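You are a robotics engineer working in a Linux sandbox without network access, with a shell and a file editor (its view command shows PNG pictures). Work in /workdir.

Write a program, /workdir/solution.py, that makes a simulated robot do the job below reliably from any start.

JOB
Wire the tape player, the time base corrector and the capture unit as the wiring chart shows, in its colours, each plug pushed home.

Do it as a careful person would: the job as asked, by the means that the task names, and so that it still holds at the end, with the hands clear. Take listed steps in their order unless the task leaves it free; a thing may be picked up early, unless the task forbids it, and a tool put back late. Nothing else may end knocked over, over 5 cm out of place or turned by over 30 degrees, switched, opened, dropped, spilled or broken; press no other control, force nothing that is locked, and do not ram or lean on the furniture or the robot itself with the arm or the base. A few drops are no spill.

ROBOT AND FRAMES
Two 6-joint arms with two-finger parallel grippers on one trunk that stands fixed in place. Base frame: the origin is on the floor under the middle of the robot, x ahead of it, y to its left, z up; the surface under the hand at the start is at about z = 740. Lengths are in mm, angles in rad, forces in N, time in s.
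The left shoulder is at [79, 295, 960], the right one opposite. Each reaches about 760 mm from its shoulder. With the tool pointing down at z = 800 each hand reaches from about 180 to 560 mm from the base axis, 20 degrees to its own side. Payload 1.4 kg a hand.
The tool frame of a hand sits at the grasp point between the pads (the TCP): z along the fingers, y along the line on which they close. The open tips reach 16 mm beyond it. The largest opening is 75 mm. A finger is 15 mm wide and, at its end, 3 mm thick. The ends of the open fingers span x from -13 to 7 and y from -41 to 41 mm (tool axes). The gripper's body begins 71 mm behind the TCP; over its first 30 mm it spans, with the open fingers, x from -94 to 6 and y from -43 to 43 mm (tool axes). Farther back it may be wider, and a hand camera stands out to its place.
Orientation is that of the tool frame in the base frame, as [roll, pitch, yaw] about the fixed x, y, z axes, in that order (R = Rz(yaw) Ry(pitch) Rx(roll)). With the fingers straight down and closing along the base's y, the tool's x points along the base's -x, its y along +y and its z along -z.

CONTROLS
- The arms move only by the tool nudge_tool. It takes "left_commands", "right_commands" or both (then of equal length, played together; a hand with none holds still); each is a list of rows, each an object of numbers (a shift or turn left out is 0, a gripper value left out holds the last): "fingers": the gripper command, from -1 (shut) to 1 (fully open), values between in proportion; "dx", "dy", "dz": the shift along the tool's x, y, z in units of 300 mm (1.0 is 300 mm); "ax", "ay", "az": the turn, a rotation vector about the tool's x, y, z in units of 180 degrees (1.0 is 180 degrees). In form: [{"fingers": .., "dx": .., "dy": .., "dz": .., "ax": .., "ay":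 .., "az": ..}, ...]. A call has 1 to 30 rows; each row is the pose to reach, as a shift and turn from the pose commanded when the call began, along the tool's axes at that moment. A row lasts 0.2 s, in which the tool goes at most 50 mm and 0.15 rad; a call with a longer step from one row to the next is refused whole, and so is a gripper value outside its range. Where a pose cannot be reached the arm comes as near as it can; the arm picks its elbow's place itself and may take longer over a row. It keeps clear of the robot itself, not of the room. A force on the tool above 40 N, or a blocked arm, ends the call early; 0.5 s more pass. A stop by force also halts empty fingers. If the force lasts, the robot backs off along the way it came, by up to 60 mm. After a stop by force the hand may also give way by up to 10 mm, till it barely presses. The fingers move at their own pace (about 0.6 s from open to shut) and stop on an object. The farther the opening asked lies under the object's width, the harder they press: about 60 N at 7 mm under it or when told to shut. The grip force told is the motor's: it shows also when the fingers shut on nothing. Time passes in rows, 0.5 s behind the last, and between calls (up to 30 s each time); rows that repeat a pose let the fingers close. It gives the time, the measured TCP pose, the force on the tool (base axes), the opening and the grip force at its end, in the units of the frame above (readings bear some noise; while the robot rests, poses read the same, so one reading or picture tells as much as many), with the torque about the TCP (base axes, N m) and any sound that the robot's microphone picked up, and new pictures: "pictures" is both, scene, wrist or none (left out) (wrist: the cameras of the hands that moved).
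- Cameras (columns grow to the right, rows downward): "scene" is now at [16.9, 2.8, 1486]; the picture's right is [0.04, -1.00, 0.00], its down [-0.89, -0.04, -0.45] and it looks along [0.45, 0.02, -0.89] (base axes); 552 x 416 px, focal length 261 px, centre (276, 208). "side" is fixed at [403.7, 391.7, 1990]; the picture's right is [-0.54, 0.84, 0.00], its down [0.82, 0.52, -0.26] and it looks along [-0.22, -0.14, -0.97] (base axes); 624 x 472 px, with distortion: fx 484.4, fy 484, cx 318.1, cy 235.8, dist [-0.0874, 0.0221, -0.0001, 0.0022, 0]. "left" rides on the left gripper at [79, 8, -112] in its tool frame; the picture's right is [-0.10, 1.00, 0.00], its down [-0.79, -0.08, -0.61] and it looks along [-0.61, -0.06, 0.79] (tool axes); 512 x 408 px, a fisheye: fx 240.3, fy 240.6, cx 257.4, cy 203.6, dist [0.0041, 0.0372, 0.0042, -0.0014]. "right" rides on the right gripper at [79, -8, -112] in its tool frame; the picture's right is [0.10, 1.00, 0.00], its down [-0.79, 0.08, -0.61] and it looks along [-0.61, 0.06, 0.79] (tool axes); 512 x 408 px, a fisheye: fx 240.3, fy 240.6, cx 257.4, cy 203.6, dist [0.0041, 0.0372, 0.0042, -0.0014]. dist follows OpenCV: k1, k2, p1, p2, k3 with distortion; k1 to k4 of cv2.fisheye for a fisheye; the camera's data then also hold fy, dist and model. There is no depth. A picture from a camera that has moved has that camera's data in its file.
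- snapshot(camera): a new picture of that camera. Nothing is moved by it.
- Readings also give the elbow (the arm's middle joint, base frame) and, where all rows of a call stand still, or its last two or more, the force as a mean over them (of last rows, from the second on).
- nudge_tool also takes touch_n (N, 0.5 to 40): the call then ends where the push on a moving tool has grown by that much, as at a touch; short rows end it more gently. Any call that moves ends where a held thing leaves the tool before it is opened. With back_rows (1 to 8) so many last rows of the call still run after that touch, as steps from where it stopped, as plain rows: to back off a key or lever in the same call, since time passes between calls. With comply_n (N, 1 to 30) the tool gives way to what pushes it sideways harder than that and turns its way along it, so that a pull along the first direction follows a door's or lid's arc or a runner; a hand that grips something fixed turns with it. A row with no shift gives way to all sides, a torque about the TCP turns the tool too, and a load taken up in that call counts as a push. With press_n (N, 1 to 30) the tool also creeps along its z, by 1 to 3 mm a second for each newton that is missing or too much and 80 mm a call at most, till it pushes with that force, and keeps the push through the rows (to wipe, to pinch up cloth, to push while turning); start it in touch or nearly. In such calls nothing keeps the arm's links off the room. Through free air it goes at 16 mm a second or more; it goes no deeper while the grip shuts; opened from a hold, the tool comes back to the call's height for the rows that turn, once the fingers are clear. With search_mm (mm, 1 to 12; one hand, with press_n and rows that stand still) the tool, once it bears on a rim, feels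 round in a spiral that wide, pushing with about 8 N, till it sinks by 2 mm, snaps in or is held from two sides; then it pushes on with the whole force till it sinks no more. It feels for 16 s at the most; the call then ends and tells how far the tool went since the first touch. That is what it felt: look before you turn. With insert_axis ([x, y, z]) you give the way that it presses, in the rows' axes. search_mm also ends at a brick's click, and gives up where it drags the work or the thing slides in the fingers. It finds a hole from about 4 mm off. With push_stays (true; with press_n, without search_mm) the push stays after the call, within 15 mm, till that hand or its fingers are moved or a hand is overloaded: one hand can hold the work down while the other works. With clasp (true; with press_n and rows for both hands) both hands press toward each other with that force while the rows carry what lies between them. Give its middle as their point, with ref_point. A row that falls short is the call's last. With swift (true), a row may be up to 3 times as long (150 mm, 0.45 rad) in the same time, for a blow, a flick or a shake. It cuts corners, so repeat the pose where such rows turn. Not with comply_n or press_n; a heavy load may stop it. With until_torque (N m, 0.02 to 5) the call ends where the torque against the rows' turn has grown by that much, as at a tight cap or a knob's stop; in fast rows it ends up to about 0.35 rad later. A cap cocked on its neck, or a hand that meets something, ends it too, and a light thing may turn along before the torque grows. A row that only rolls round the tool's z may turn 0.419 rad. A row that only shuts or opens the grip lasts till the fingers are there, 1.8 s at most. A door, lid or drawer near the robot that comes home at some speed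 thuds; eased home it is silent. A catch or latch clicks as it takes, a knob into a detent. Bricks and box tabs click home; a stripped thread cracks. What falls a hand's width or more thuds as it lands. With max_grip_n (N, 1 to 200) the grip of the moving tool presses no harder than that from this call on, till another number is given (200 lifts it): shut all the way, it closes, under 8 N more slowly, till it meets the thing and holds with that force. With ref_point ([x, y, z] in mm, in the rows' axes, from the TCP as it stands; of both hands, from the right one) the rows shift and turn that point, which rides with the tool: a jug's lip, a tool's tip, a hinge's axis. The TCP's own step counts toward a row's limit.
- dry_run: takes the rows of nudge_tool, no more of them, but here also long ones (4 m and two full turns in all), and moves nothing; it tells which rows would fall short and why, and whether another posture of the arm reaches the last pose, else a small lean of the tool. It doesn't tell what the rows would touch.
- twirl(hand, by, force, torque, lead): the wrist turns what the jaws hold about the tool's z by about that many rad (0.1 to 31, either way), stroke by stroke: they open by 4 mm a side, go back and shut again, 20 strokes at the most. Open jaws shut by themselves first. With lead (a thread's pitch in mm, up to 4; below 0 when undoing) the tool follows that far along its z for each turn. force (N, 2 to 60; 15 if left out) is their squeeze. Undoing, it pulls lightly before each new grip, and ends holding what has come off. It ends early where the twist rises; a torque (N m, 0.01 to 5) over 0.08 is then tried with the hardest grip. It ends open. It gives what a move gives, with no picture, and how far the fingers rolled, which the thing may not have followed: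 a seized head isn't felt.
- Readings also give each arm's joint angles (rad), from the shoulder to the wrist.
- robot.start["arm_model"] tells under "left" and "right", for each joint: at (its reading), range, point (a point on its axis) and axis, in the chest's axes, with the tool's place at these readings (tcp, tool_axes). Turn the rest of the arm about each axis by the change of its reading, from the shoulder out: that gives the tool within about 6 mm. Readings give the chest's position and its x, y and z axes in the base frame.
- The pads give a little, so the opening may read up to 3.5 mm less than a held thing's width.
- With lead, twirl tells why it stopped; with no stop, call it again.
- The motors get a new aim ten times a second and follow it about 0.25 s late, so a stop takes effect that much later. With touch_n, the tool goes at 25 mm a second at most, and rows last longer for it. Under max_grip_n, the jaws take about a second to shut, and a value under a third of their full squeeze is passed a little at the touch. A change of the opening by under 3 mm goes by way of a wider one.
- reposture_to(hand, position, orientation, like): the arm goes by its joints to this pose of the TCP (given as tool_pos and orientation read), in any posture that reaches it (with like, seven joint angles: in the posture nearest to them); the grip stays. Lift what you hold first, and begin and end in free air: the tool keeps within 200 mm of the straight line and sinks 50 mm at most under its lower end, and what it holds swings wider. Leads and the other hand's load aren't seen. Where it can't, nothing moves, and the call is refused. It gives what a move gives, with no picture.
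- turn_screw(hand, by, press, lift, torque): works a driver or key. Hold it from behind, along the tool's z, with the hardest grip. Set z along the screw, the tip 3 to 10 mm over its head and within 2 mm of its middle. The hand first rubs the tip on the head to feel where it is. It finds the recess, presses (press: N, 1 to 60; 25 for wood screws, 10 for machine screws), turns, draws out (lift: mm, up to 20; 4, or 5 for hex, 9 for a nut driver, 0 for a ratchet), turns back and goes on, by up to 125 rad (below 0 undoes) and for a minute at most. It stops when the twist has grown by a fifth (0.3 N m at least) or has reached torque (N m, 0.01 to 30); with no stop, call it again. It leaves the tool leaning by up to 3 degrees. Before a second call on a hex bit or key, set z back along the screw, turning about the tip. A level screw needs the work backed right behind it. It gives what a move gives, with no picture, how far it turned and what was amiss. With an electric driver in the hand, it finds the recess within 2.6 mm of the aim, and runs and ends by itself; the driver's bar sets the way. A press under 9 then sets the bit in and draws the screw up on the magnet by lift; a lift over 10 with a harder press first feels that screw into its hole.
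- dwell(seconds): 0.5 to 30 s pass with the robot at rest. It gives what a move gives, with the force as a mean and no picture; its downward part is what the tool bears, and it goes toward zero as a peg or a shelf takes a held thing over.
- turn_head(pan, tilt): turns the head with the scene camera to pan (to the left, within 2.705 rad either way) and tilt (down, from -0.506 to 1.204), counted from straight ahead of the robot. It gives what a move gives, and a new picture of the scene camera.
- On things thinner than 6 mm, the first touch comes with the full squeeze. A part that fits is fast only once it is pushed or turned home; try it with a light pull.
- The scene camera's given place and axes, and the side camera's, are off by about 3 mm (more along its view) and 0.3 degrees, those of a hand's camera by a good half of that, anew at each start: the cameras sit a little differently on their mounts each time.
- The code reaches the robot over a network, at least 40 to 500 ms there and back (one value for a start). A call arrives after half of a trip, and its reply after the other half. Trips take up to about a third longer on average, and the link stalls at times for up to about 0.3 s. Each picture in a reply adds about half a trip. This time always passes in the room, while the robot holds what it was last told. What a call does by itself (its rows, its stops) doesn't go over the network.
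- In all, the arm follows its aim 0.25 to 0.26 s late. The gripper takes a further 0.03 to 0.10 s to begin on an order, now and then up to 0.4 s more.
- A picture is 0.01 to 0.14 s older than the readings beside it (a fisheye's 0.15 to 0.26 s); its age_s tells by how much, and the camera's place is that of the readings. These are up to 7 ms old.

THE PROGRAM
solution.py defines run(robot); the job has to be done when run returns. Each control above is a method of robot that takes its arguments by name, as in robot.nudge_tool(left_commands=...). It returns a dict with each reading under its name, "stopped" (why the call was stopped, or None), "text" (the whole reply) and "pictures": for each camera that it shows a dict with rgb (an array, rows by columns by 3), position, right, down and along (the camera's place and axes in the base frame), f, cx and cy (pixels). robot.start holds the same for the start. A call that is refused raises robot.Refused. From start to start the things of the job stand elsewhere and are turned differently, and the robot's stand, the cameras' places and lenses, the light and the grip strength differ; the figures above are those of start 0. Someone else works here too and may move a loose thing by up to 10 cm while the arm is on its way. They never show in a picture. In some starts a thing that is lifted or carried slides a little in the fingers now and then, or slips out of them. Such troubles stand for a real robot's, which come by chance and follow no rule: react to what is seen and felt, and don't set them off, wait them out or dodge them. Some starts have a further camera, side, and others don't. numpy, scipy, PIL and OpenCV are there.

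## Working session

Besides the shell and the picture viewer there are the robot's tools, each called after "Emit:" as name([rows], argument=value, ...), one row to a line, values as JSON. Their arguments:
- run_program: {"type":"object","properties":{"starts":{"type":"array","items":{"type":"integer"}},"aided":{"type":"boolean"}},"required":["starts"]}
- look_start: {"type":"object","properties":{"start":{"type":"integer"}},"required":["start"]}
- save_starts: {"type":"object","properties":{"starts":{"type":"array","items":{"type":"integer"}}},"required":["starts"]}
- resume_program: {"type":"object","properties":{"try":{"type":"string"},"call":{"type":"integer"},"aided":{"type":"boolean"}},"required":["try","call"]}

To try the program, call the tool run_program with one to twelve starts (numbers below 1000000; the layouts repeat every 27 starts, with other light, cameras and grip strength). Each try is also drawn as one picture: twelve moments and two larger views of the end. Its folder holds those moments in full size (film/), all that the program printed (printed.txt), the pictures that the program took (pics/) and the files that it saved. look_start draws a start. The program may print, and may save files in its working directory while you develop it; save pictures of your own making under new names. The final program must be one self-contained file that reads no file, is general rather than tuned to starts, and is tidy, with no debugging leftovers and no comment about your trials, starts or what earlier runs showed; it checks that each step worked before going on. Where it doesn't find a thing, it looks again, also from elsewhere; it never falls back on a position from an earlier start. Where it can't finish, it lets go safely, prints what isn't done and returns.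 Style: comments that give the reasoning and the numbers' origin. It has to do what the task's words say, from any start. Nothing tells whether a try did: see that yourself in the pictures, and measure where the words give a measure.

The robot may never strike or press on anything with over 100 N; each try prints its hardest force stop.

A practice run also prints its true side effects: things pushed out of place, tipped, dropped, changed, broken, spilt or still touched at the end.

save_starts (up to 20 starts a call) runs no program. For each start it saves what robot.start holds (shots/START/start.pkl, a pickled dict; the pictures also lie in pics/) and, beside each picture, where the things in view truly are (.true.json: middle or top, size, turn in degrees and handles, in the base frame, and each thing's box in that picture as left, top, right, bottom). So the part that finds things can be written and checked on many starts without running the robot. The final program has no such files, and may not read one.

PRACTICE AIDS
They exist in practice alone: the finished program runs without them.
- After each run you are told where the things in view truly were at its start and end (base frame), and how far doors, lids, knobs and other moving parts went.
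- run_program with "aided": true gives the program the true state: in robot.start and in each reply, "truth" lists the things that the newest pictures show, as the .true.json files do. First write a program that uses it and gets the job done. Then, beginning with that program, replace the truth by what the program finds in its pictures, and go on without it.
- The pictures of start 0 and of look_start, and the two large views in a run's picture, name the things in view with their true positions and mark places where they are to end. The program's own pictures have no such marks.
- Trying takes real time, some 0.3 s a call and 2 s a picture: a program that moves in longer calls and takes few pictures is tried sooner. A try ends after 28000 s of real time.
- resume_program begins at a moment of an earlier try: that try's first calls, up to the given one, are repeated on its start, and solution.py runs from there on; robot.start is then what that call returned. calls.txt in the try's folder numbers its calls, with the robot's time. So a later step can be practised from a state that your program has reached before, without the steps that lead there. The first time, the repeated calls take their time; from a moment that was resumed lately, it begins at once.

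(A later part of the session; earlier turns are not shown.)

```bash
cd /workdir; ls dev dev/parts; wc -l dev/parts/*; cat dev/parts/10_arm.py dev/parts/20_view.py
```

```text
dev:
a1.py
a10.py
a11.py
a2.py
a3.py
a4.py
a5.py
a6.py
a7.py
a8.py
a9.py
ba0.pkl
ba0.py
ba1.pkl
ba1.py
ba2.pkl
ba2.py
base0.py
build.py
c1.py
devlog.py
em.py
em2.py
ex.py
g1.py
g2.py
k1.py
k2.py
lag.py
lib0.py
p1.py
parts
pg.py
picks016.pkl
r1.py
r2.py
r3.py
r4.py
rows.pkl
s.sh
sheet.py
sol.py
t1.py
t2.py
t3.py
u.py
v
vis0.py
vw.py
x1.py
x2.py
x3.py
x4.py
x5.py
x6.py
x7.py
x8.py
xbase.py
xgrab.py

dev/parts:
10_arm.py
20_view.py
30_row.py
40_plug.py
45_room.py
50_rig.py
60_hands.py
70_job.py
  169 dev/parts/10_arm.py
   87 dev/parts/20_view.py
  235 dev/parts/30_row.py
  204 dev/parts/40_plug.py
  171 dev/parts/45_room.py
  165 dev/parts/50_rig.py
  246 dev/parts/60_hands.py
  212 dev/parts/70_job.py
 1489 total
from collections import namedtuple
from itertools import product

import cv2
import numpy as np
from scipy.spatial.transform import Rotation
from scipy.special import expit

UP = np.array([0.0, 0.0, 1.0])
TABLE_Z = 740.0
SIDES = {"left": 1, "right": -1}


# ---------------------------------------------------------------- small geometry

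def rot(vector):
    return cv2.Rodrigues(np.asarray(vector, float))[0]


def rotvec(matrix):
    return Rotation.from_matrix(matrix).as_rotvec()


def unit(v):
    return v / (np.linalg.norm(v, axis=-1, keepdims=True) + 1e-12)


def wrap(angle):
    return (angle + np.pi) % (2 * np.pi) - np.pi


def direction(heading, pitch=0.0):
    """Unit vector(s) with this compass heading, rising by pitch."""
    heading, pitch = np.broadcast_arrays(heading, pitch)
    return np.stack([np.cos(heading) * np.cos(pitch), np.sin(heading) * np.cos(pitch), np.sin(pitch)], -1)


def heading_of(v):
    return float(np.arctan2(v[1], v[0]))


def hand_axes(heading, tilt, lean=0.0):
    """Tool axes for a hand whose camera looks along heading.

    tilt swings the fingertips forward from straight down; lean then rolls the
    hand about the heading (positive: the wrist goes to the right).
    """
    c, s = np.cos(tilt), np.sin(tilt)
    return rot([0, 0, heading]) @ rot([lean, 0, 0]) @ np.array([[-c, 0, s], [0, 1, 0], [-s, 0, -c]])


def stance_of(axes):
    """The inverse of hand_axes()."""
    heading, lean, pitch = Rotation.from_matrix(axes * [-1, 1, -1]).as_euler("ZXY")
    return np.array([heading, -pitch, lean])


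# ---------------------------------------------------------------- one arm

JOINTS = [0, 1, 3, 4, 5, 6]  # the third of the seven listed joints is fixed
# How far a joint trails its command (friction), and how far its link trails the
# motor (gear play), both measured on this type of arm.
FRICTION = np.radians([0.32, 1.25, 0.88, 1.1, 0.95, 0.72])
STIFFNESS = np.array([80.0, 80, 80, 10, 10, 10])  # N m/rad, measured by pressing on a panel
STRETCHED = 0.7  # under this angle the elbow is nearly straight, and small errors grow large
PLAY = np.radians([0.19, 0.08, 0.02, 0.03, 0.16, 0.08])
# What the calibration learns of an arm, and the usual size of each: encoder
# offsets, a part of them that drifts with the posture, shift and tilt of the
# arm's base, and shift of the camera on its mount.
OFFSET, DRIFT, SHIFT, TILT, MOUNT = slice(0, 6), slice(6, 12), slice(12, 15), slice(15, 18), slice(18, 21)
ARM_SPREAD = np.r_[0.02, 0.008, 0.008, 0.05, 0.03, 0.045, [0.002] * 6, [15] * 3, [0.012] * 3, [1.5] * 3]


class Arm:
    """Kinematics of one arm: as its motors read it, and as it really stands."""

    def __init__(self, start, side):
        model = start["arm_model"][side]
        chest, origin = np.array(start["chest axes"]).T, np.array(start["chest position"])
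        self.side, self.sign = side, SIDES[side]
        self.zero = np.array(model["at"])[JOINTS]
        self.limits = np.array(model["range"])[JOINTS]
        self.limits[2, 0] = STRETCHED - 0.25
        self.points = np.array(model["point"])[JOINTS] @ chest.T + origin
        self.axes = unit(np.array(model["axis"])[JOINTS] @ chest.T)
        self.tcp = chest @ model["tcp"] + origin
        self.tool = Rotation.from_matrix(chest @ np.array(model["tool_axes"]).T).as_matrix()
        self.base = self.points[0]
        self.cal = np.zeros(len(ARM_SPREAD))
        self.lag = FRICTION.copy()
        self.sense = np.zeros(6)  # which way each joint went last
        self.travel = 0.0  # joint travel since the last calibration picture
        self.q = self.zero.copy()
        self.read(start)
        self.aim = self.q.copy()  # the joint angles last commanded

    def read(self, reply):
        side = self.side
        self.read_p = np.array(reply[side + "_tool_pos"])
        self.read_R = Rotation.from_euler("xyz", reply[side + "_orientation"]).as_matrix()
        # The tool's pose is given more finely than the joint angles.
        q, _ = self.ik(self.read_p, self.read_R, np.array(reply[side + "_joint angles"])[JOINTS], margin=-0.1)
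        self.travel += np.abs(q - self.q).max()
        self.q = q
        self.force = np.array(reply[side + "_contact_force"])
        self.width = reply[side + "_gripper_width"]

    def chain(self, q):
        """Tool position and axes, and each joint's axis and point, at joint angles q."""
        R, t = np.eye(3), np.zeros(3)
        axes, points = np.empty((6, 3)), np.empty((6, 3))
        for j in range(6):
            axes[j], points[j] = R @ self.axes[j], R @ self.points[j] + t
            R = R @ rot(self.axes[j] * (q[j] - self.zero[j]))
            t = points[j] - R @ self.points[j]
        return R @ self.tcp + t, R @ self.tool, axes, points

    def ik(self, p, R, q, margin=0.0, shift=0.0):
        """Damped least squares within the joint limits; gives the angles and the miss in mm."""
        low, high = self.limits[:, 0] + margin + shift, self.limits[:, 1] - margin + shift
        reach = 200.0  # mm that count as much as a radian
        for _ in range(40):
            at, axes_at, axes, points = self.chain(q)
            error = np.r_[(p - at) / reach, cv2.Rodrigues(R @ axes_at.T)[0].ravel()]
            jac = np.vstack([np.cross(axes, at - points).T / reach, axes.T])
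            step = np.linalg.solve(jac.T @ jac + 1e-3 * np.eye(6), jac.T @ error)
            last, q = q, np.clip(q + step * min(1.0, 0.4 / (np.abs(step).max() + 1e-12)), low, high)
            if np.abs(q - last).max() < 5e-5:
                break
        return q, reach * float(np.linalg.norm(error))

    def bias(self):
        return self.cal[OFFSET] + self.cal[DRIFT] - PLAY * self.sense

    def real_chain(self, q):
        p, R, axes, points = self.chain(q + self.bias())
        tilt, foot = rot(self.cal[TILT]), self.base + self.cal[SHIFT]
        return foot + tilt @ (p - self.base), tilt @ R, axes @ tilt.T, foot + (points - self.base) @ tilt.T

    def pose(self, q=None):
        """Where the tool really is, by the calibration."""
        return self.real_chain(self.q if q is None else q)[:2]

    def solve(self, p, R, q=None, margin=0.04):
        """Motor angles that really put the tool at this pose, and the miss in mm."""
        tilt, bias = rot(self.cal[TILT]), self.bias()
        p = self.base + tilt.T @ (p - self.base - self.cal[SHIFT])
        q, miss = self.ik(p, tilt.T @ R, (self.q if q is None else q) + bias, margin, bias)
        return q - bias, miss

    def reaches(self, p, R, margin):
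        """Whether the tool can take this pose with every joint margin (rad) inside its range."""
        bearing = heading_of(p - self.base)
        twist = wrap(stance_of(R)[0] - bearing)
        if abs(twist) > self.limits[5, 1] + 0.6:
            return False
        seed = np.array([-self.sign * bearing, 0.5, 2.0, 0.7, 1.57, self.sign * np.clip(twist, -2, 2)])
        q, miss = self.solve(p, R, seed, margin)
        return miss < 1 and q[2] > STRETCHED + margin

    def sensitivity(self, point, q=None):
        """Turn (3 rows) and shift (3 rows) of a point on the hand per calibration value."""
        _, R, axes, points = self.real_chain(self.q if q is None else q)
        jac = np.zeros((6, len(self.cal)))
        jac[:, OFFSET] = jac[:, DRIFT] = np.vstack([axes.T, np.cross(axes, point - points).T])
        jac[3:, SHIFT] = np.eye(3)
        jac[:, TILT] = np.vstack([np.eye(3), np.cross(np.eye(3), point - points[0]).T])
        jac[3:, MOUNT] = R
        return jac


# ---------------------------------------------------------------- a hand camera's picture

class View:
    """A fisheye picture with the camera's calibrated pose."""

    def __init__(self, picture, arm):
        self.rgb, self.arm, self.width = picture["rgb"], arm, arm.width
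        self.focal = np.array([picture["f"], picture.get("fy", picture["f"])])
        self.centre = np.array([picture["cx"], picture["cy"]])
        self.dist = picture["dist"]
        axes = Rotation.from_matrix(np.array([picture[k] for k in ("right", "down", "along")]).T).as_matrix()
        self.axes_in_tool = arm.read_R.T @ axes
        self.place_in_tool = arm.read_R.T @ (picture["position"] - arm.read_p)
        self.place()
        self.free = self.outside_hand()
        self.smooth = np.dstack([cv2.GaussianBlur(self.rgb.astype(np.float32), (0, 0), 0.6), self.free])

    def place(self):
        """Takes the camera's pose from the arm, which must not have moved since the picture."""
        self.tcp, self.tool = self.arm.pose()
        self.R = self.tool @ self.axes_in_tool
        self.eye = self.tcp + self.tool @ (self.place_in_tool + self.arm.cal[MOUNT])

    def project(self, local):
        r = np.hypot(local[..., 0], local[..., 1]) + 1e-9
        angle = np.arctan2(r, local[..., 2])
        k, a2 = self.dist, angle * angle
        radius = angle * (1 + a2 * (k[0] + a2 * (k[1] + a2 * (k[2] + a2 * k[3]))))
        return self.centre + self.focal * local[..., :2] * (radius / r)[..., None]

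    def pixels(self, points):
        return self.project((np.asarray(points, float) - self.eye) @ self.R)

    def rays(self, pixels):
        xy = (np.asarray(pixels, float) - self.centre) / self.focal
        radius = np.linalg.norm(xy, axis=-1, keepdims=True) + 1e-9
        angle, k = radius, self.dist
        for _ in range(12):
            a2 = angle * angle
            angle = radius / (1 + a2 * (k[0] + a2 * (k[1] + a2 * (k[2] + a2 * k[3]))))
        return np.concatenate([xy / radius * np.sin(angle), np.cos(angle)], -1) @ self.R.T

    def at_height(self, pixels, z):
        rays = self.rays(pixels)
        return self.eye + rays * (z - self.eye[2]) / np.minimum(rays[..., 2:], -1e-3)

    def sample(self, image, points):
        """Values of a picture-sized image at a two-dimensional array of world points."""
        uv = self.pixels(points).astype(np.float32)
        return cv2.remap(image, uv[..., 0], uv[..., 1], cv2.INTER_LINEAR)

    def outside_hand(self):
        """1 where the picture shows the room: inside the lens's circle and beside the gripper."""
        free = np.zeros(self.rgb.shape[:2], np.uint8)
        cv2.circle(free, tuple(int(c) for c in self.centre), int(1.12 * self.focal[0]), 1, -1)
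        w = self.width / 2
        # Outlines (y, z) on the fingers' back plane, x = 5, with 2 mm to spare.
        finger = [(w - 1, 23), (w + 6, 23), (w + 8, -5), (w + 18, -28), (w + 28, -50), (w + 28, -75),
                  (0, -75), (0, -57), (0.45 * w - 2, -57), (0.7 * w - 2, -15)]
        body = [(0, -66), (46, -66), (46, -90), (26, -95), (26, -125), (0, -125)]
        for outline in (finger, body):
            for sign in (-1, 1):
                points = np.array([(5, sign * y, z) for y, z in outline]) @ self.tool.T + self.tcp
                cv2.fillPoly(free, [self.pixels(points).round().astype(np.int32)], 0)
        return free.astype(np.float32)

    def patch(self, plug, margin):
        """The pixels on a plug and within margin (mm) of it: rays, colours, ground model, weights."""
        mask = np.zeros(self.rgb.shape[:2], np.uint8)
        ring = np.linspace(0, 2 * np.pi, 12, endpoint=False)[:, None]
        side = unit(np.cross(plug.axis, UP))
        ring = np.cos(ring) * side + np.sin(ring) * np.cross(plug.axis, side)
        for _, a, b, radius in plug.parts()[1:]:
            ends = plug.at(np.array([max(a - margin, BOOT_END - 1), b + margin]))
            outline = self.pixels((ends[:, None] + ring * (radius + margin)).reshape(-1, 3))
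            cv2.fillConvexPoly(mask, cv2.convexHull(outline.round().astype(np.int32)), 1)
        rows, cols = np.nonzero(mask * self.free)
        if len(rows) < 60:
            return None
        pixels = np.c_[cols, rows]
        rgb = self.rgb[rows, cols].astype(float)
        rgb /= np.median(rgb) + 10
        rgb -= 0.6 * rgb.mean(1, keepdims=True)  # shadows change the brightness more than the hue
        ground = np.c_[np.ones(len(rows)), (pixels - pixels.mean(0)) / 50].T
        return self, self.rays(pixels), rgb, ground, np.ones((len(rows), 1))
```

```bash
cd /workdir/dev; cat parts/30_row.py parts/40_plug.py
```

```text
# ---------------------------------------------------------------- the row of units

# The three units are screwed down side by side with their fronts in one plane.
# Each socket from left to right: name, ring colour, distance from the first
# (mm), the width of its label (mm) and its unit. All measured in hand-camera pictures.
SOCKETS = [
    ("player L OUT", "white", 0.0, 28, 0),
    ("player R OUT", "red", 50.7, 29, 0),
    ("player TIMECODE", "grey", 104.6, 49, 0),
    ("player VIDEO OUT", "yellow", 161.5, 50, 0),
    ("corrector VIDEO OUT", "yellow", 258.1, 50, 1),
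    ("corrector VIDEO IN", "yellow", 329.9, 42, 1),
    ("capture VIDEO IN", "yellow", 425.3, 42, 2),
    ("capture L IN", "white", 487.9, 19.5, 2),
    ("capture R IN", "red", 538.5, 20, 2),
]
SOCKET_S = np.array([s[2] for s in SOCKETS])
SOCKET_Z = TABLE_Z + 35.0
LABEL_RISE = 20.8
ROW_MIDDLE = 270.0
# Each unit: from and to along the row, height of its top over the table, colours of panel and print.
UNITS = [(-37, 198, 92, (115, 103, 88), (45, 40, 35)),
         (221, 367, 76, (36, 44, 66), (125, 120, 115)),
         (390, 576, 82, (36, 34, 32), (125, 120, 115))]
UNIT_DEPTH = 125
RING_RGB = {"white": (160, 150, 140), "red": (100, 40, 35), "grey": (68, 63, 61), "yellow": (122, 96, 42)}


def mark_picture(socket, label, step, blur):
    """What a socket's ring (or its label, blurred to a bar) looks like from straight ahead."""
    _, colour, _, width, box = SOCKETS[socket]
    half = (width / 2 + 3, 7) if label else (14, 14)
    fine = step / 4
    s, z = np.meshgrid(*[np.arange(-4 * round(h / step), 4 * round(h / step) + 1) * fine for h in half])
    picture = np.zeros(s.shape + (3,), np.float32) + np.float32(UNITS[box][3])
    if label:
        picture[(np.abs(s) < width / 2) & (np.abs(z) < 4.4)] = UNITS[box][4]
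    else:
        for radius, rgb in ((12.6, (30, 28, 26)), (11.3, RING_RGB[colour]), (8, (108, 100, 95)), (3.5, (35, 33, 31))):
            picture[np.hypot(s, z) < radius] = rgb
    return np.ascontiguousarray(cv2.GaussianBlur(picture, (0, 0), blur / fine)[::4, ::4])


def best_match(image, template):
    """Score and sub-pixel offset from the image's middle of the best match; score 0 at the border."""
    scores = cv2.matchTemplate(image, template, cv2.TM_CCOEFF_NORMED)
    _, score, _, (col, row) = cv2.minMaxLoc(scores)
    if not (0 < col < scores.shape[1] - 1 and 0 < row < scores.shape[0] - 1):
        return 0.0, np.zeros(2)
    peak = [at + 0.5 * (a - c) / (a - 2 * b + c - 1e-9)
            for at, (a, b, c) in ((col, scores[row, col - 1:col + 2]), (row, scores[row - 1:row + 2, col]))]
    return score, np.array(peak) - (np.array(scores.shape[::-1]) - 1) / 2


def search_rings(view):
    """Finds the row with no knowledge of its place: {socket: pixel}, empty if it isn't seen."""
    found, step = [], 1.5
    y, z = np.meshgrid(np.arange(480, -481, -step), np.arange(90, -91, -step) + SOCKET_Z)
    for x in (370, 410, 450, 495, 545, 600):  # trial distances, a tenth apart: the ring's size must fit
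        plane = np.stack([np.full_like(y, x), y, z], -1)
        flat = view.sample(view.rgb, plane).astype(np.float32)
        for socket in (0, 1, 2, 3, 4, 6, 7, 8):  # each pairing of ring and panel colour
            template = mark_picture(socket, False, step, 1.5)
            scores = cv2.matchTemplate(flat, template, cv2.TM_CCOEFF_NORMED)
            half = template.shape[0] // 2
            for r, c in zip(*np.nonzero((scores > 0.62) & (scores == cv2.dilate(scores, np.ones((9, 9)))))):
                found.append((scores[r, c], SOCKETS[socket][1], view.pixels(plane[r + half, c + half])))
    rings = []
    for _, colour, pixel in sorted(found, key=lambda f: -f[0]):
        if len(rings) < 20 and all(np.linalg.norm(pixel - other) > 5 for _, other in rings):
            rings.append((colour, pixel))
    if len(rings) < 5:
        return {}
    pixels = np.array([pixel for _, pixel in rings])
    places = view.at_height(pixels, SOCKET_Z)
    fits = np.array([[c == s[1] or {c, s[1]} == {"white", "grey"} for c, _ in rings] for s in SOCKETS])
    # Any two rings, taken for two sockets, predict all the others.
    best, best_gaps = 0.0, None
    pairs = np.argwhere(fits)
    for i, a in pairs:
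        for j, b in pairs[pairs[:, 0] > i + 1]:
            along = (places[b] - places[a]) / (SOCKET_S[j] - SOCKET_S[i])
            if 0.7 < -along[1] < 1.4 and abs(along[0]) < 0.7:
                expected = view.pixels(places[a] + np.outer(SOCKET_S - SOCKET_S[i], along))
                gaps = np.linalg.norm(expected[:, None] - pixels, axis=2) + 99 * ~fits
                score = np.exp(-(gaps.min(1) / 6) ** 2).sum()
                if score > best:
                    best, best_gaps = score, gaps
    if best < 4.2:
        return {}
    return {i: pixels[gaps.argmin()] for i, gaps in enumerate(best_gaps) if gaps.min() < 8}


class Row:
    """The place of the row and the calibration of both arms, in one Kalman filter.

    The rings and labels are landmarks of known spacing, so every picture of them
    tells where the hand really is. Working in the row's frame makes the arms'
    reading errors of several degrees drop out.
    """

    def __init__(self, arms):
        self.arms = list(arms)
        self.place = np.array([480.0, 0.0, 0.0])  # x, y of the middle, and heading into the panels
        self.cov = np.diag(np.r_[150, 150, 0.3, np.tile(ARM_SPREAD, 2)] ** 2)
        self.plugged = set()
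        for arm in self.arms:
            # The fingertips are known to be read within some millimetres in the working area.
            q, _ = arm.solve(np.array([380, 150 * arm.sign, 820]), hand_axes(0, 0.4))
            jac = np.zeros((3, len(self.cov)))
            jac[:, self.columns(arm)] = arm.sensitivity(arm.pose(q)[0], q)[3:]
            gain = self.cov @ jac.T @ np.linalg.inv(jac @ self.cov @ jac.T + 5.0 ** 2 * np.eye(3))
            self.cov -= gain @ jac @ self.cov

    def columns(self, arm):
        return 3 + len(arm.cal) * self.arms.index(arm) + np.arange(len(arm.cal))

    @property
    def heading(self):
        return self.place[2]

    @property
    def inward(self):
        return direction(self.heading)

    def point(self, s, out=0.0, z=SOCKET_Z):
        """World point(s) s along the row from the first socket and out in front of the panels."""
        s, out, z = (np.asarray(a, float)[..., None] for a in (s, out, z))
        return (np.r_[self.place[:2], 0] + (s - ROW_MIDDLE) * direction(self.heading - np.pi / 2)
                - out * self.inward + z * UP)

    def local(self, points):
        """The inverse of point(): s, out and z."""
        d = np.asarray(points) - np.r_[self.place[:2], 0]
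        return d @ direction(self.heading - np.pi / 2) + ROW_MIDDLE, -d @ self.inward, d[..., 2]

    def jacobian(self, view, marks):
        """Predicted pixels of marks (s, z), and their derivative by the filter's state."""
        points = self.point(marks[:, 0], 0, marks[:, 1])
        pixels = view.pixels(points)
        by_point = np.stack([view.pixels(points + 0.1 * e) - pixels for e in np.eye(3)], -1) / 0.1
        moves = np.zeros((len(marks), 3, len(self.cov)))
        moves[:, 0, 0] = moves[:, 1, 1] = 1
        moves[:, :, 2] = np.cross(UP, points - self.point(ROW_MIDDLE))
        camera = view.arm.sensitivity(view.eye)
        turned = np.cross(camera[:3].T[None], (points - view.eye)[:, None]).transpose(0, 2, 1)
        moves[:, :, self.columns(view.arm)] = -camera[3:] - turned
        return pixels, (by_point @ moves).reshape(-1, len(self.cov))

    def state(self):
        return np.concatenate([self.place] + [arm.cal for arm in self.arms])

    def set_state(self, state):
        self.place = state[:3].copy()
        for arm in self.arms:
            arm.cal = state[self.columns(arm)]

    def absorb(self, view, marks, pixels, noise, prior):
        """Iterated, outlier-proof update from the prior state. Gives the new covariance and the misses."""
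        info = np.linalg.inv(self.cov)
        for k in range(12):
            expected, jac = self.jacobian(view, marks)
            miss = np.linalg.norm(pixels - expected, axis=1)
            scale = max(2.0 * noise.min(), 40 * 0.4 ** k)  # tighten slowly, so that a poor start recovers
            weight = np.repeat(1 / noise ** 2 / (1 + (miss / scale) ** 2) ** 2, 2)
            hessian = info + (jac.T * weight) @ jac
            pull = (jac.T * weight) @ (pixels - expected).ravel() + info @ (prior - self.state())
            self.set_state(self.state() + np.linalg.solve(hessian, pull))
            view.place()
        return np.linalg.inv(hessian), miss

    def match_marks(self, view, radius):
        """Rings and labels found within radius (mm) of their expected places: marks, pixels, noise."""
        step, seen = (0.5 if radius <= 5 else 1.0), []
        for socket, s in enumerate(SOCKET_S):
            for label in (False, True):
                if socket in self.plugged and not label:
                    continue
                z = SOCKET_Z + LABEL_RISE * label
                ray = self.point(s, 0, z) - view.eye
                facing = unit(ray) @ self.inward
                mm_per_pixel = np.linalg.norm(ray) / view.focal[0] / max(facing, 1e-3)
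                if mm_per_pixel > 3.5 or facing < 0.35:
                    continue
                template = mark_picture(socket, label, step, np.hypot(0.7 * mm_per_pixel, 1.2 * label + 0.3))
                half = np.array(template.shape[1::-1]) // 2
                ds, dz = np.meshgrid(*[np.arange(-n, n + 1) * step for n in half + int(radius / step)])
                flat = view.sample(view.rgb, self.point(s + ds, 0, z - dz)).astype(np.float32)
                if label:
                    flat = cv2.GaussianBlur(flat, (0, 0), 1.3 / step)
                score, (a, b) = best_match(flat, template)
                ds, dz = np.meshgrid(*[np.linspace(-n, n, 9) * step for n in half])
                outline = self.point(s + a * step + ds, 0, z - b * step - dz)
                if score > 0.72 and view.sample(view.free, outline).min() > 0.5:
                    seen.append((s, z, *view.pixels(outline[4, 4]), 0.5 if label else 0.25))
        seen = np.array(seen).reshape(-1, 5)
        return seen[:, :2], seen[:, 2:4], seen[:, 4]

    def fix(self, view, search=False):
        """Learns from a picture; gives the number of landmarks that agree."""
        arm, drift = view.arm, self.columns(view.arm)[DRIFT]
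        # The drifting part of the offsets is forgotten over some 0.4 rad of travel.
        keep, arm.travel = 0.95 * np.exp(-arm.travel / 0.4), 0.0
        arm.cal[DRIFT] *= keep
        self.cov[drift] *= keep
        self.cov[:, drift] *= keep
        self.cov[drift, drift] += (1 - keep ** 2) * ARM_SPREAD[DRIFT] ** 2
        view.place()
        prior, radii = self.state(), (8, 3)
        if search:
            rings = search_rings(view)
            if not rings:
                return 0
            marks = np.array([(SOCKET_S[i], SOCKET_Z) for i in rings])
            self.absorb(view, marks, np.array(list(rings.values())), np.ones(len(marks)), prior)
        else:
            _, jac = self.jacobian(view, np.array([[self.local(view.tcp)[0], SOCKET_Z]]))
            if np.trace(jac @ self.cov @ jac.T) > 3.0 ** 2:
                radii = (18, 8, 3)
        for radius in radii:
            marks, pixels, noise = self.match_marks(view, radius)
            if len(marks) < 3:
                break
            cov, miss = self.absorb(view, marks, pixels, noise, prior)
        else:
            good = int((miss < 3 * noise).sum())
            view.miss = miss  #DEV
            if good >= max(3, 0.6 * len(marks)):
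                self.cov = cov
                return good
        self.set_state(prior)
        view.place()
        return 0


# ---------------------------------------------------------------- plugs

# Measured in close pictures, in mm along a plug from the joint of boot and body.
BODY_RADIUS, BODY_END, COLLAR_END, BOOT_END = 7.0, 23.0, 28.0, -10.3
PINS = {"white": (29.0, 3.1), "red": (29.0, 3.1), "yellow": (9.5, 2.8)}  # length and radius
LYING_Z = TABLE_Z + BODY_RADIUS
# Colours relative to the grey table's.
PLUG_RGB = {"white": (1.4, 1.38, 1.33), "red": (1.1, 0.42, 0.36), "yellow": (1.3, 1.08, 0.45)}
BOOT_RGB, METAL_RGB = (0.3, 0.3, 0.3), (0.8, 0.78, 0.75)


class Plug:
    """A plug's colour, the place of its joint, and its axis toward the pin."""

    def __init__(self, colour, joint, axis, score=0.0):
        self.colour, self.joint, self.axis, self.score = colour, np.array(joint, float), unit(np.array(axis)), score
        self.length = COLLAR_END + PINS[colour][0]

    def at(self, along):
        return self.joint + np.multiply.outer(along, self.axis)

    @property
    def middle(self):
        return self.at(BODY_END / 2)

    @property
    def tip(self):
        return self.at(self.length)

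    @property
    def heading(self):
        return heading_of(self.axis)

    def moved(self, shift, turn):
        """A copy shifted, and turned about its body's middle."""
        axis = rot(turn) @ self.axis
        return Plug(self.colour, self.middle + shift - axis * BODY_END / 2, axis, self.score)

    def relative_to(self, p, R):
        """The same plug in the axes of a tool at this pose."""
        return Plug(self.colour, (self.joint - p) @ R, self.axis @ R)

    def carried_to(self, p, R):
        """The inverse of relative_to()."""
        return Plug(self.colour, p + R @ self.joint, R @ self.axis)

    def parts(self):
        """Cylinders from the cable to the tip: material, from, to, radius. The body's back is a disc of its own."""
        pin = PINS[self.colour][1]
        return [(0, BOOT_END - 6, BOOT_END, 2.0), (1, BOOT_END, -5, 3.15), (1, -5, 0, 3.85), (2, 0, 0, BODY_RADIUS),
                (3, 0, BODY_END, BODY_RADIUS), (4, BODY_END, COLLAR_END, 6.6),
                (5, COLLAR_END, self.length - 2.5, pin), (5, self.length - 2.5, self.length - 0.7, 0.7 * pin)]

    def cover(self, eye, rays, blur):
        """For each ray, how much it shows of each material, and its offset from the axis."""
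        cos = rays @ self.axis
        sin = np.sqrt(np.maximum(1 - cos ** 2, 1e-4))
        start = eye - self.joint
        across = rays @ np.cross(start, self.axis) / sin
        reach = (cos * (start @ self.axis) - rays @ start) / sin ** 2
        along = start @ self.axis + reach * cos
        soft = 0.6 * blur * np.clip(reach, 50, 900)
        shown = np.zeros((6, len(rays)))
        for material, a, b, radius in self.parts()[::1 if start @ self.axis > 0 else -1]:  # far to near
            # A slanting ray runs some way along the axis while it is inside the cylinder.
            run = np.sqrt(np.maximum(radius ** 2 - across ** 2, 0)) * np.abs(cos) / sin
            inside = (expit((radius - np.abs(across)) / soft) * expit((along + run - a) * sin / soft)
                      * expit((b - along + run) * sin / soft))
            shown *= 1 - inside
            shown[material] += inside
        return shown, across

    def __repr__(self):  #DEV
        return f"<{self.colour} {self.joint.round(1)} h{np.degrees(self.heading):.1f} p{np.degrees(np.arcsin(self.axis[2])):.1f} s{self.score:.2f}>"  #DEV


def plug_template(colour):
    """Sample points (along, across, toward the camera) and the colours expected there."""
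    body, table = PLUG_RGB[colour], (0.95, 0.95, 0.95)
    groups = [((-7, -5.5, -4, -2.5), (-1.5, -0.5, 0.5, 1.5), 3, BOOT_RGB),
              ((3, 7, 12, 17, 21), (-4, -1.5, 1.5, 4), 6, body),
              ((-17, -15, -13), (0,), 2, np.add(body, table) / 2),
              ((26, 28, 31, 34), (-1, 1), 3, METAL_RGB),
              ((-8, -5), (-9, 9), 0, table),
              ((3, 9, 15, 21, 27), (-10.5, 10.5), 0, table),
              ((34, 38), (-6.5, 6.5), 0, table)]
    points = [(a, w, lift) for along, across, lift, _ in groups for a in along for w in across]
    colours = [rgb for along, across, _, rgb in groups for _ in range(len(along) * len(across))]
    return np.array(points, float), np.array(colours)


def template_scores(view, joints, axes):
    """How well each colour of plug fits at each pose: correlation of the sampled colours, by colour."""
    points, _ = plug_template("red")
    across = unit(np.cross(axes, view.eye - joints))
    world = joints[:, None] + points @ np.stack([axes, across, np.cross(across, axes)], 1)
    samples = np.concatenate([view.sample(view.smooth, part) for part in np.array_split(world, len(world) // 9999 + 1)])
    free = samples[..., 3]
    table = np.median(samples[:, points[:, 2] == 0, :3], axis=1, keepdims=True) + 5
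    seen = samples[..., :3] / table

    def features(rgb):
        # Brightness is soft-clipped, so that one very dark or bright sample cannot carry the score.
        grey = rgb.mean(-1, keepdims=True)
        light = np.tanh(2 * (grey - 1))
        return np.concatenate([0.6 * (light - light.mean(-2, keepdims=True)), rgb - grey], -1).reshape(*rgb.shape[:-2], -1)

    seen, scores = features(seen), {}
    size = np.linalg.norm(seen, axis=1)
    for colour in PLUG_RGB:
        wanted = features(plug_template(colour)[1])
        # Faint patterns count less; so does a plug that the fingers hide.
        scores[colour] = seen @ unit(wanted) / np.hypot(size, 0.15 * np.linalg.norm(wanted)) * (free.mean(1) > 0.8)
    return scores


def find_plugs(view, where, height=LYING_Z):
    """Plugs that lie at this height, best first. where(points) tells the places that count."""
    grey = view.smooth[..., :3].mean(2)
    found = []
    for size in (1.0, 2.5):  # a boot is 5 to 15 pixels wide
        spot = cv2.GaussianBlur(grey, (0, 0), size) / (cv2.GaussianBlur(grey, (0, 0), 3 * size) + 5)
        dark = (spot < 0.88) & (spot == cv2.erode(spot, np.ones((5, 5)))) & (view.free > 0)
        found.append(np.argwhere(dark)[:, ::-1])
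    boots = view.at_height(np.concatenate(found), height + 2) - 2 * UP
    boots = boots[where(boots) & (np.linalg.norm(boots - view.eye, axis=1) < 520)]
    if not len(boots):
        return []
    headings = direction(np.radians(np.arange(0, 360, 10)))
    axes = np.tile(headings, (len(boots), 1))
    joints = np.repeat(boots, len(headings), 0) + 4.5 * axes
    rough = [Plug(colour, joints[i], axes[i], scores[i]) for colour, scores in template_scores(view, joints, axes).items()
             for i in np.nonzero(scores > 0.42)[0]]
    steps = np.array(np.meshgrid([-2.5, -1.2, 0, 1.2, 2.5], [-2, -1, 0, 1, 2], [-0.1, -0.05, 0, 0.05, 0.1])).reshape(3, -1)
    plugs = []
    for plug in distinct(rough, 6)[:30]:
        axes = direction(plug.heading + steps[2])
        joints = plug.middle + (steps[0, :, None] - BODY_END / 2) * axes + steps[1, :, None] * np.cross(UP, axes)
        plugs += [Plug(colour, joints[scores.argmax()], axes[scores.argmax()], scores.max())
                  for colour, scores in template_scores(view, joints, axes).items()]
    return [plug for plug in distinct(plugs, 12) if plug.score > 0.55]


def distinct(plugs, gap):
    """The best of each group of plugs that claim the same place."""
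    kept = []
    for plug in sorted(plugs, key=lambda p: -p.score):
        if all(min(np.linalg.norm(plug.middle - other.middle), np.linalg.norm(plug.at(-5) - other.at(-5)) + 3) > gap
               for other in kept):
            kept.append(plug)
    return kept


def fit_plug(views, plug, free_shifts, free_turns):
    """Refines a plug by rendering it into the pictures and comparing.

    free_shifts and free_turns are the ways it may move, each as long as its
    expected error. The colours of the parts and of the ground are fitted too.
    """
    shifts, turns = np.reshape(free_shifts, (-1, 3)), np.reshape(free_turns, (-1, 3))

    def posed(x):
        return plug.moved(x[:len(shifts)] @ shifts, x[len(shifts):] @ turns)

    def misses(x, patches, blur):
        trial, out = posed(x), [x]
        for view, rays, rgb, ground, weight in patches:
            shown, across = trial.cover(view.eye, rays, blur / view.focal[0])
            side = np.clip(across / BODY_RADIUS, -1, 1)
            plastic = shown[0] + 0.72 * shown[2] + shown[3]  # the back is in shade
            shading = [shown[0], shown[2], shown[3] * side, shown[3] * side ** 2, shown[4] * side]
            basis = np.vstack([plastic, shown[[1, 4, 5]], (1 - shown.sum(0)) * ground, shading]).T * weight
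            ridge = np.diag([1e-3] * (basis.shape[1] - 5) + [0.1 * len(rays)] * 2 + [0.01 * len(rays)] * 3)
            colours = np.linalg.solve(basis.T @ basis + ridge, basis.T @ (rgb * weight))
            out.append((np.sqrt(ridge) @ colours).ravel() / 0.25)
            out.append((basis @ colours - rgb * weight).ravel() / 0.25)
        return np.concatenate(out)

    x = np.zeros(len(shifts) + len(turns))
    for blur, margin in ((2.0, 5), (1.0, 3), (0.8, 3)):
        patches = [patch for patch in (view.patch(posed(x), margin) for view in views) if patch]
        for _ in range(4):
            miss = misses(x, patches, blur)
            jac = np.stack([misses(x + 0.01 * e, patches, blur) - miss for e in np.eye(len(x))], 1) / 0.01
            x = x - np.linalg.solve(jac.T @ jac, jac.T @ miss)
    return posed(x)


def fit_lying(view, plug):
    return fit_plug([view], plug, [[3, 0, 0], [0, 3, 0]], [0.1 * UP])


def triangulate(high, low, plug):
    """A plug's pose from two pictures taken at different heights, and how far (mm) they disagree."""
    for _ in range(2):
        fits = [fit_lying(view, plug) for view in (high, low)]
        # Each fit slides along its line of sight if the assumed height changes.
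        slopes = [(fit.middle - view.eye) / (fit.middle[2] - view.eye[2]) for fit, view in zip(fits, (high, low))]
        closing, gap = slopes[0] - slopes[1], fits[1].middle - fits[0].middle
        rise = closing @ gap / (closing @ closing)
        plug = fits[1].moved(rise * slopes[1], wrap(fits[0].heading - fits[1].heading) * UP)
    return plug, np.linalg.norm(gap - rise * closing)
```

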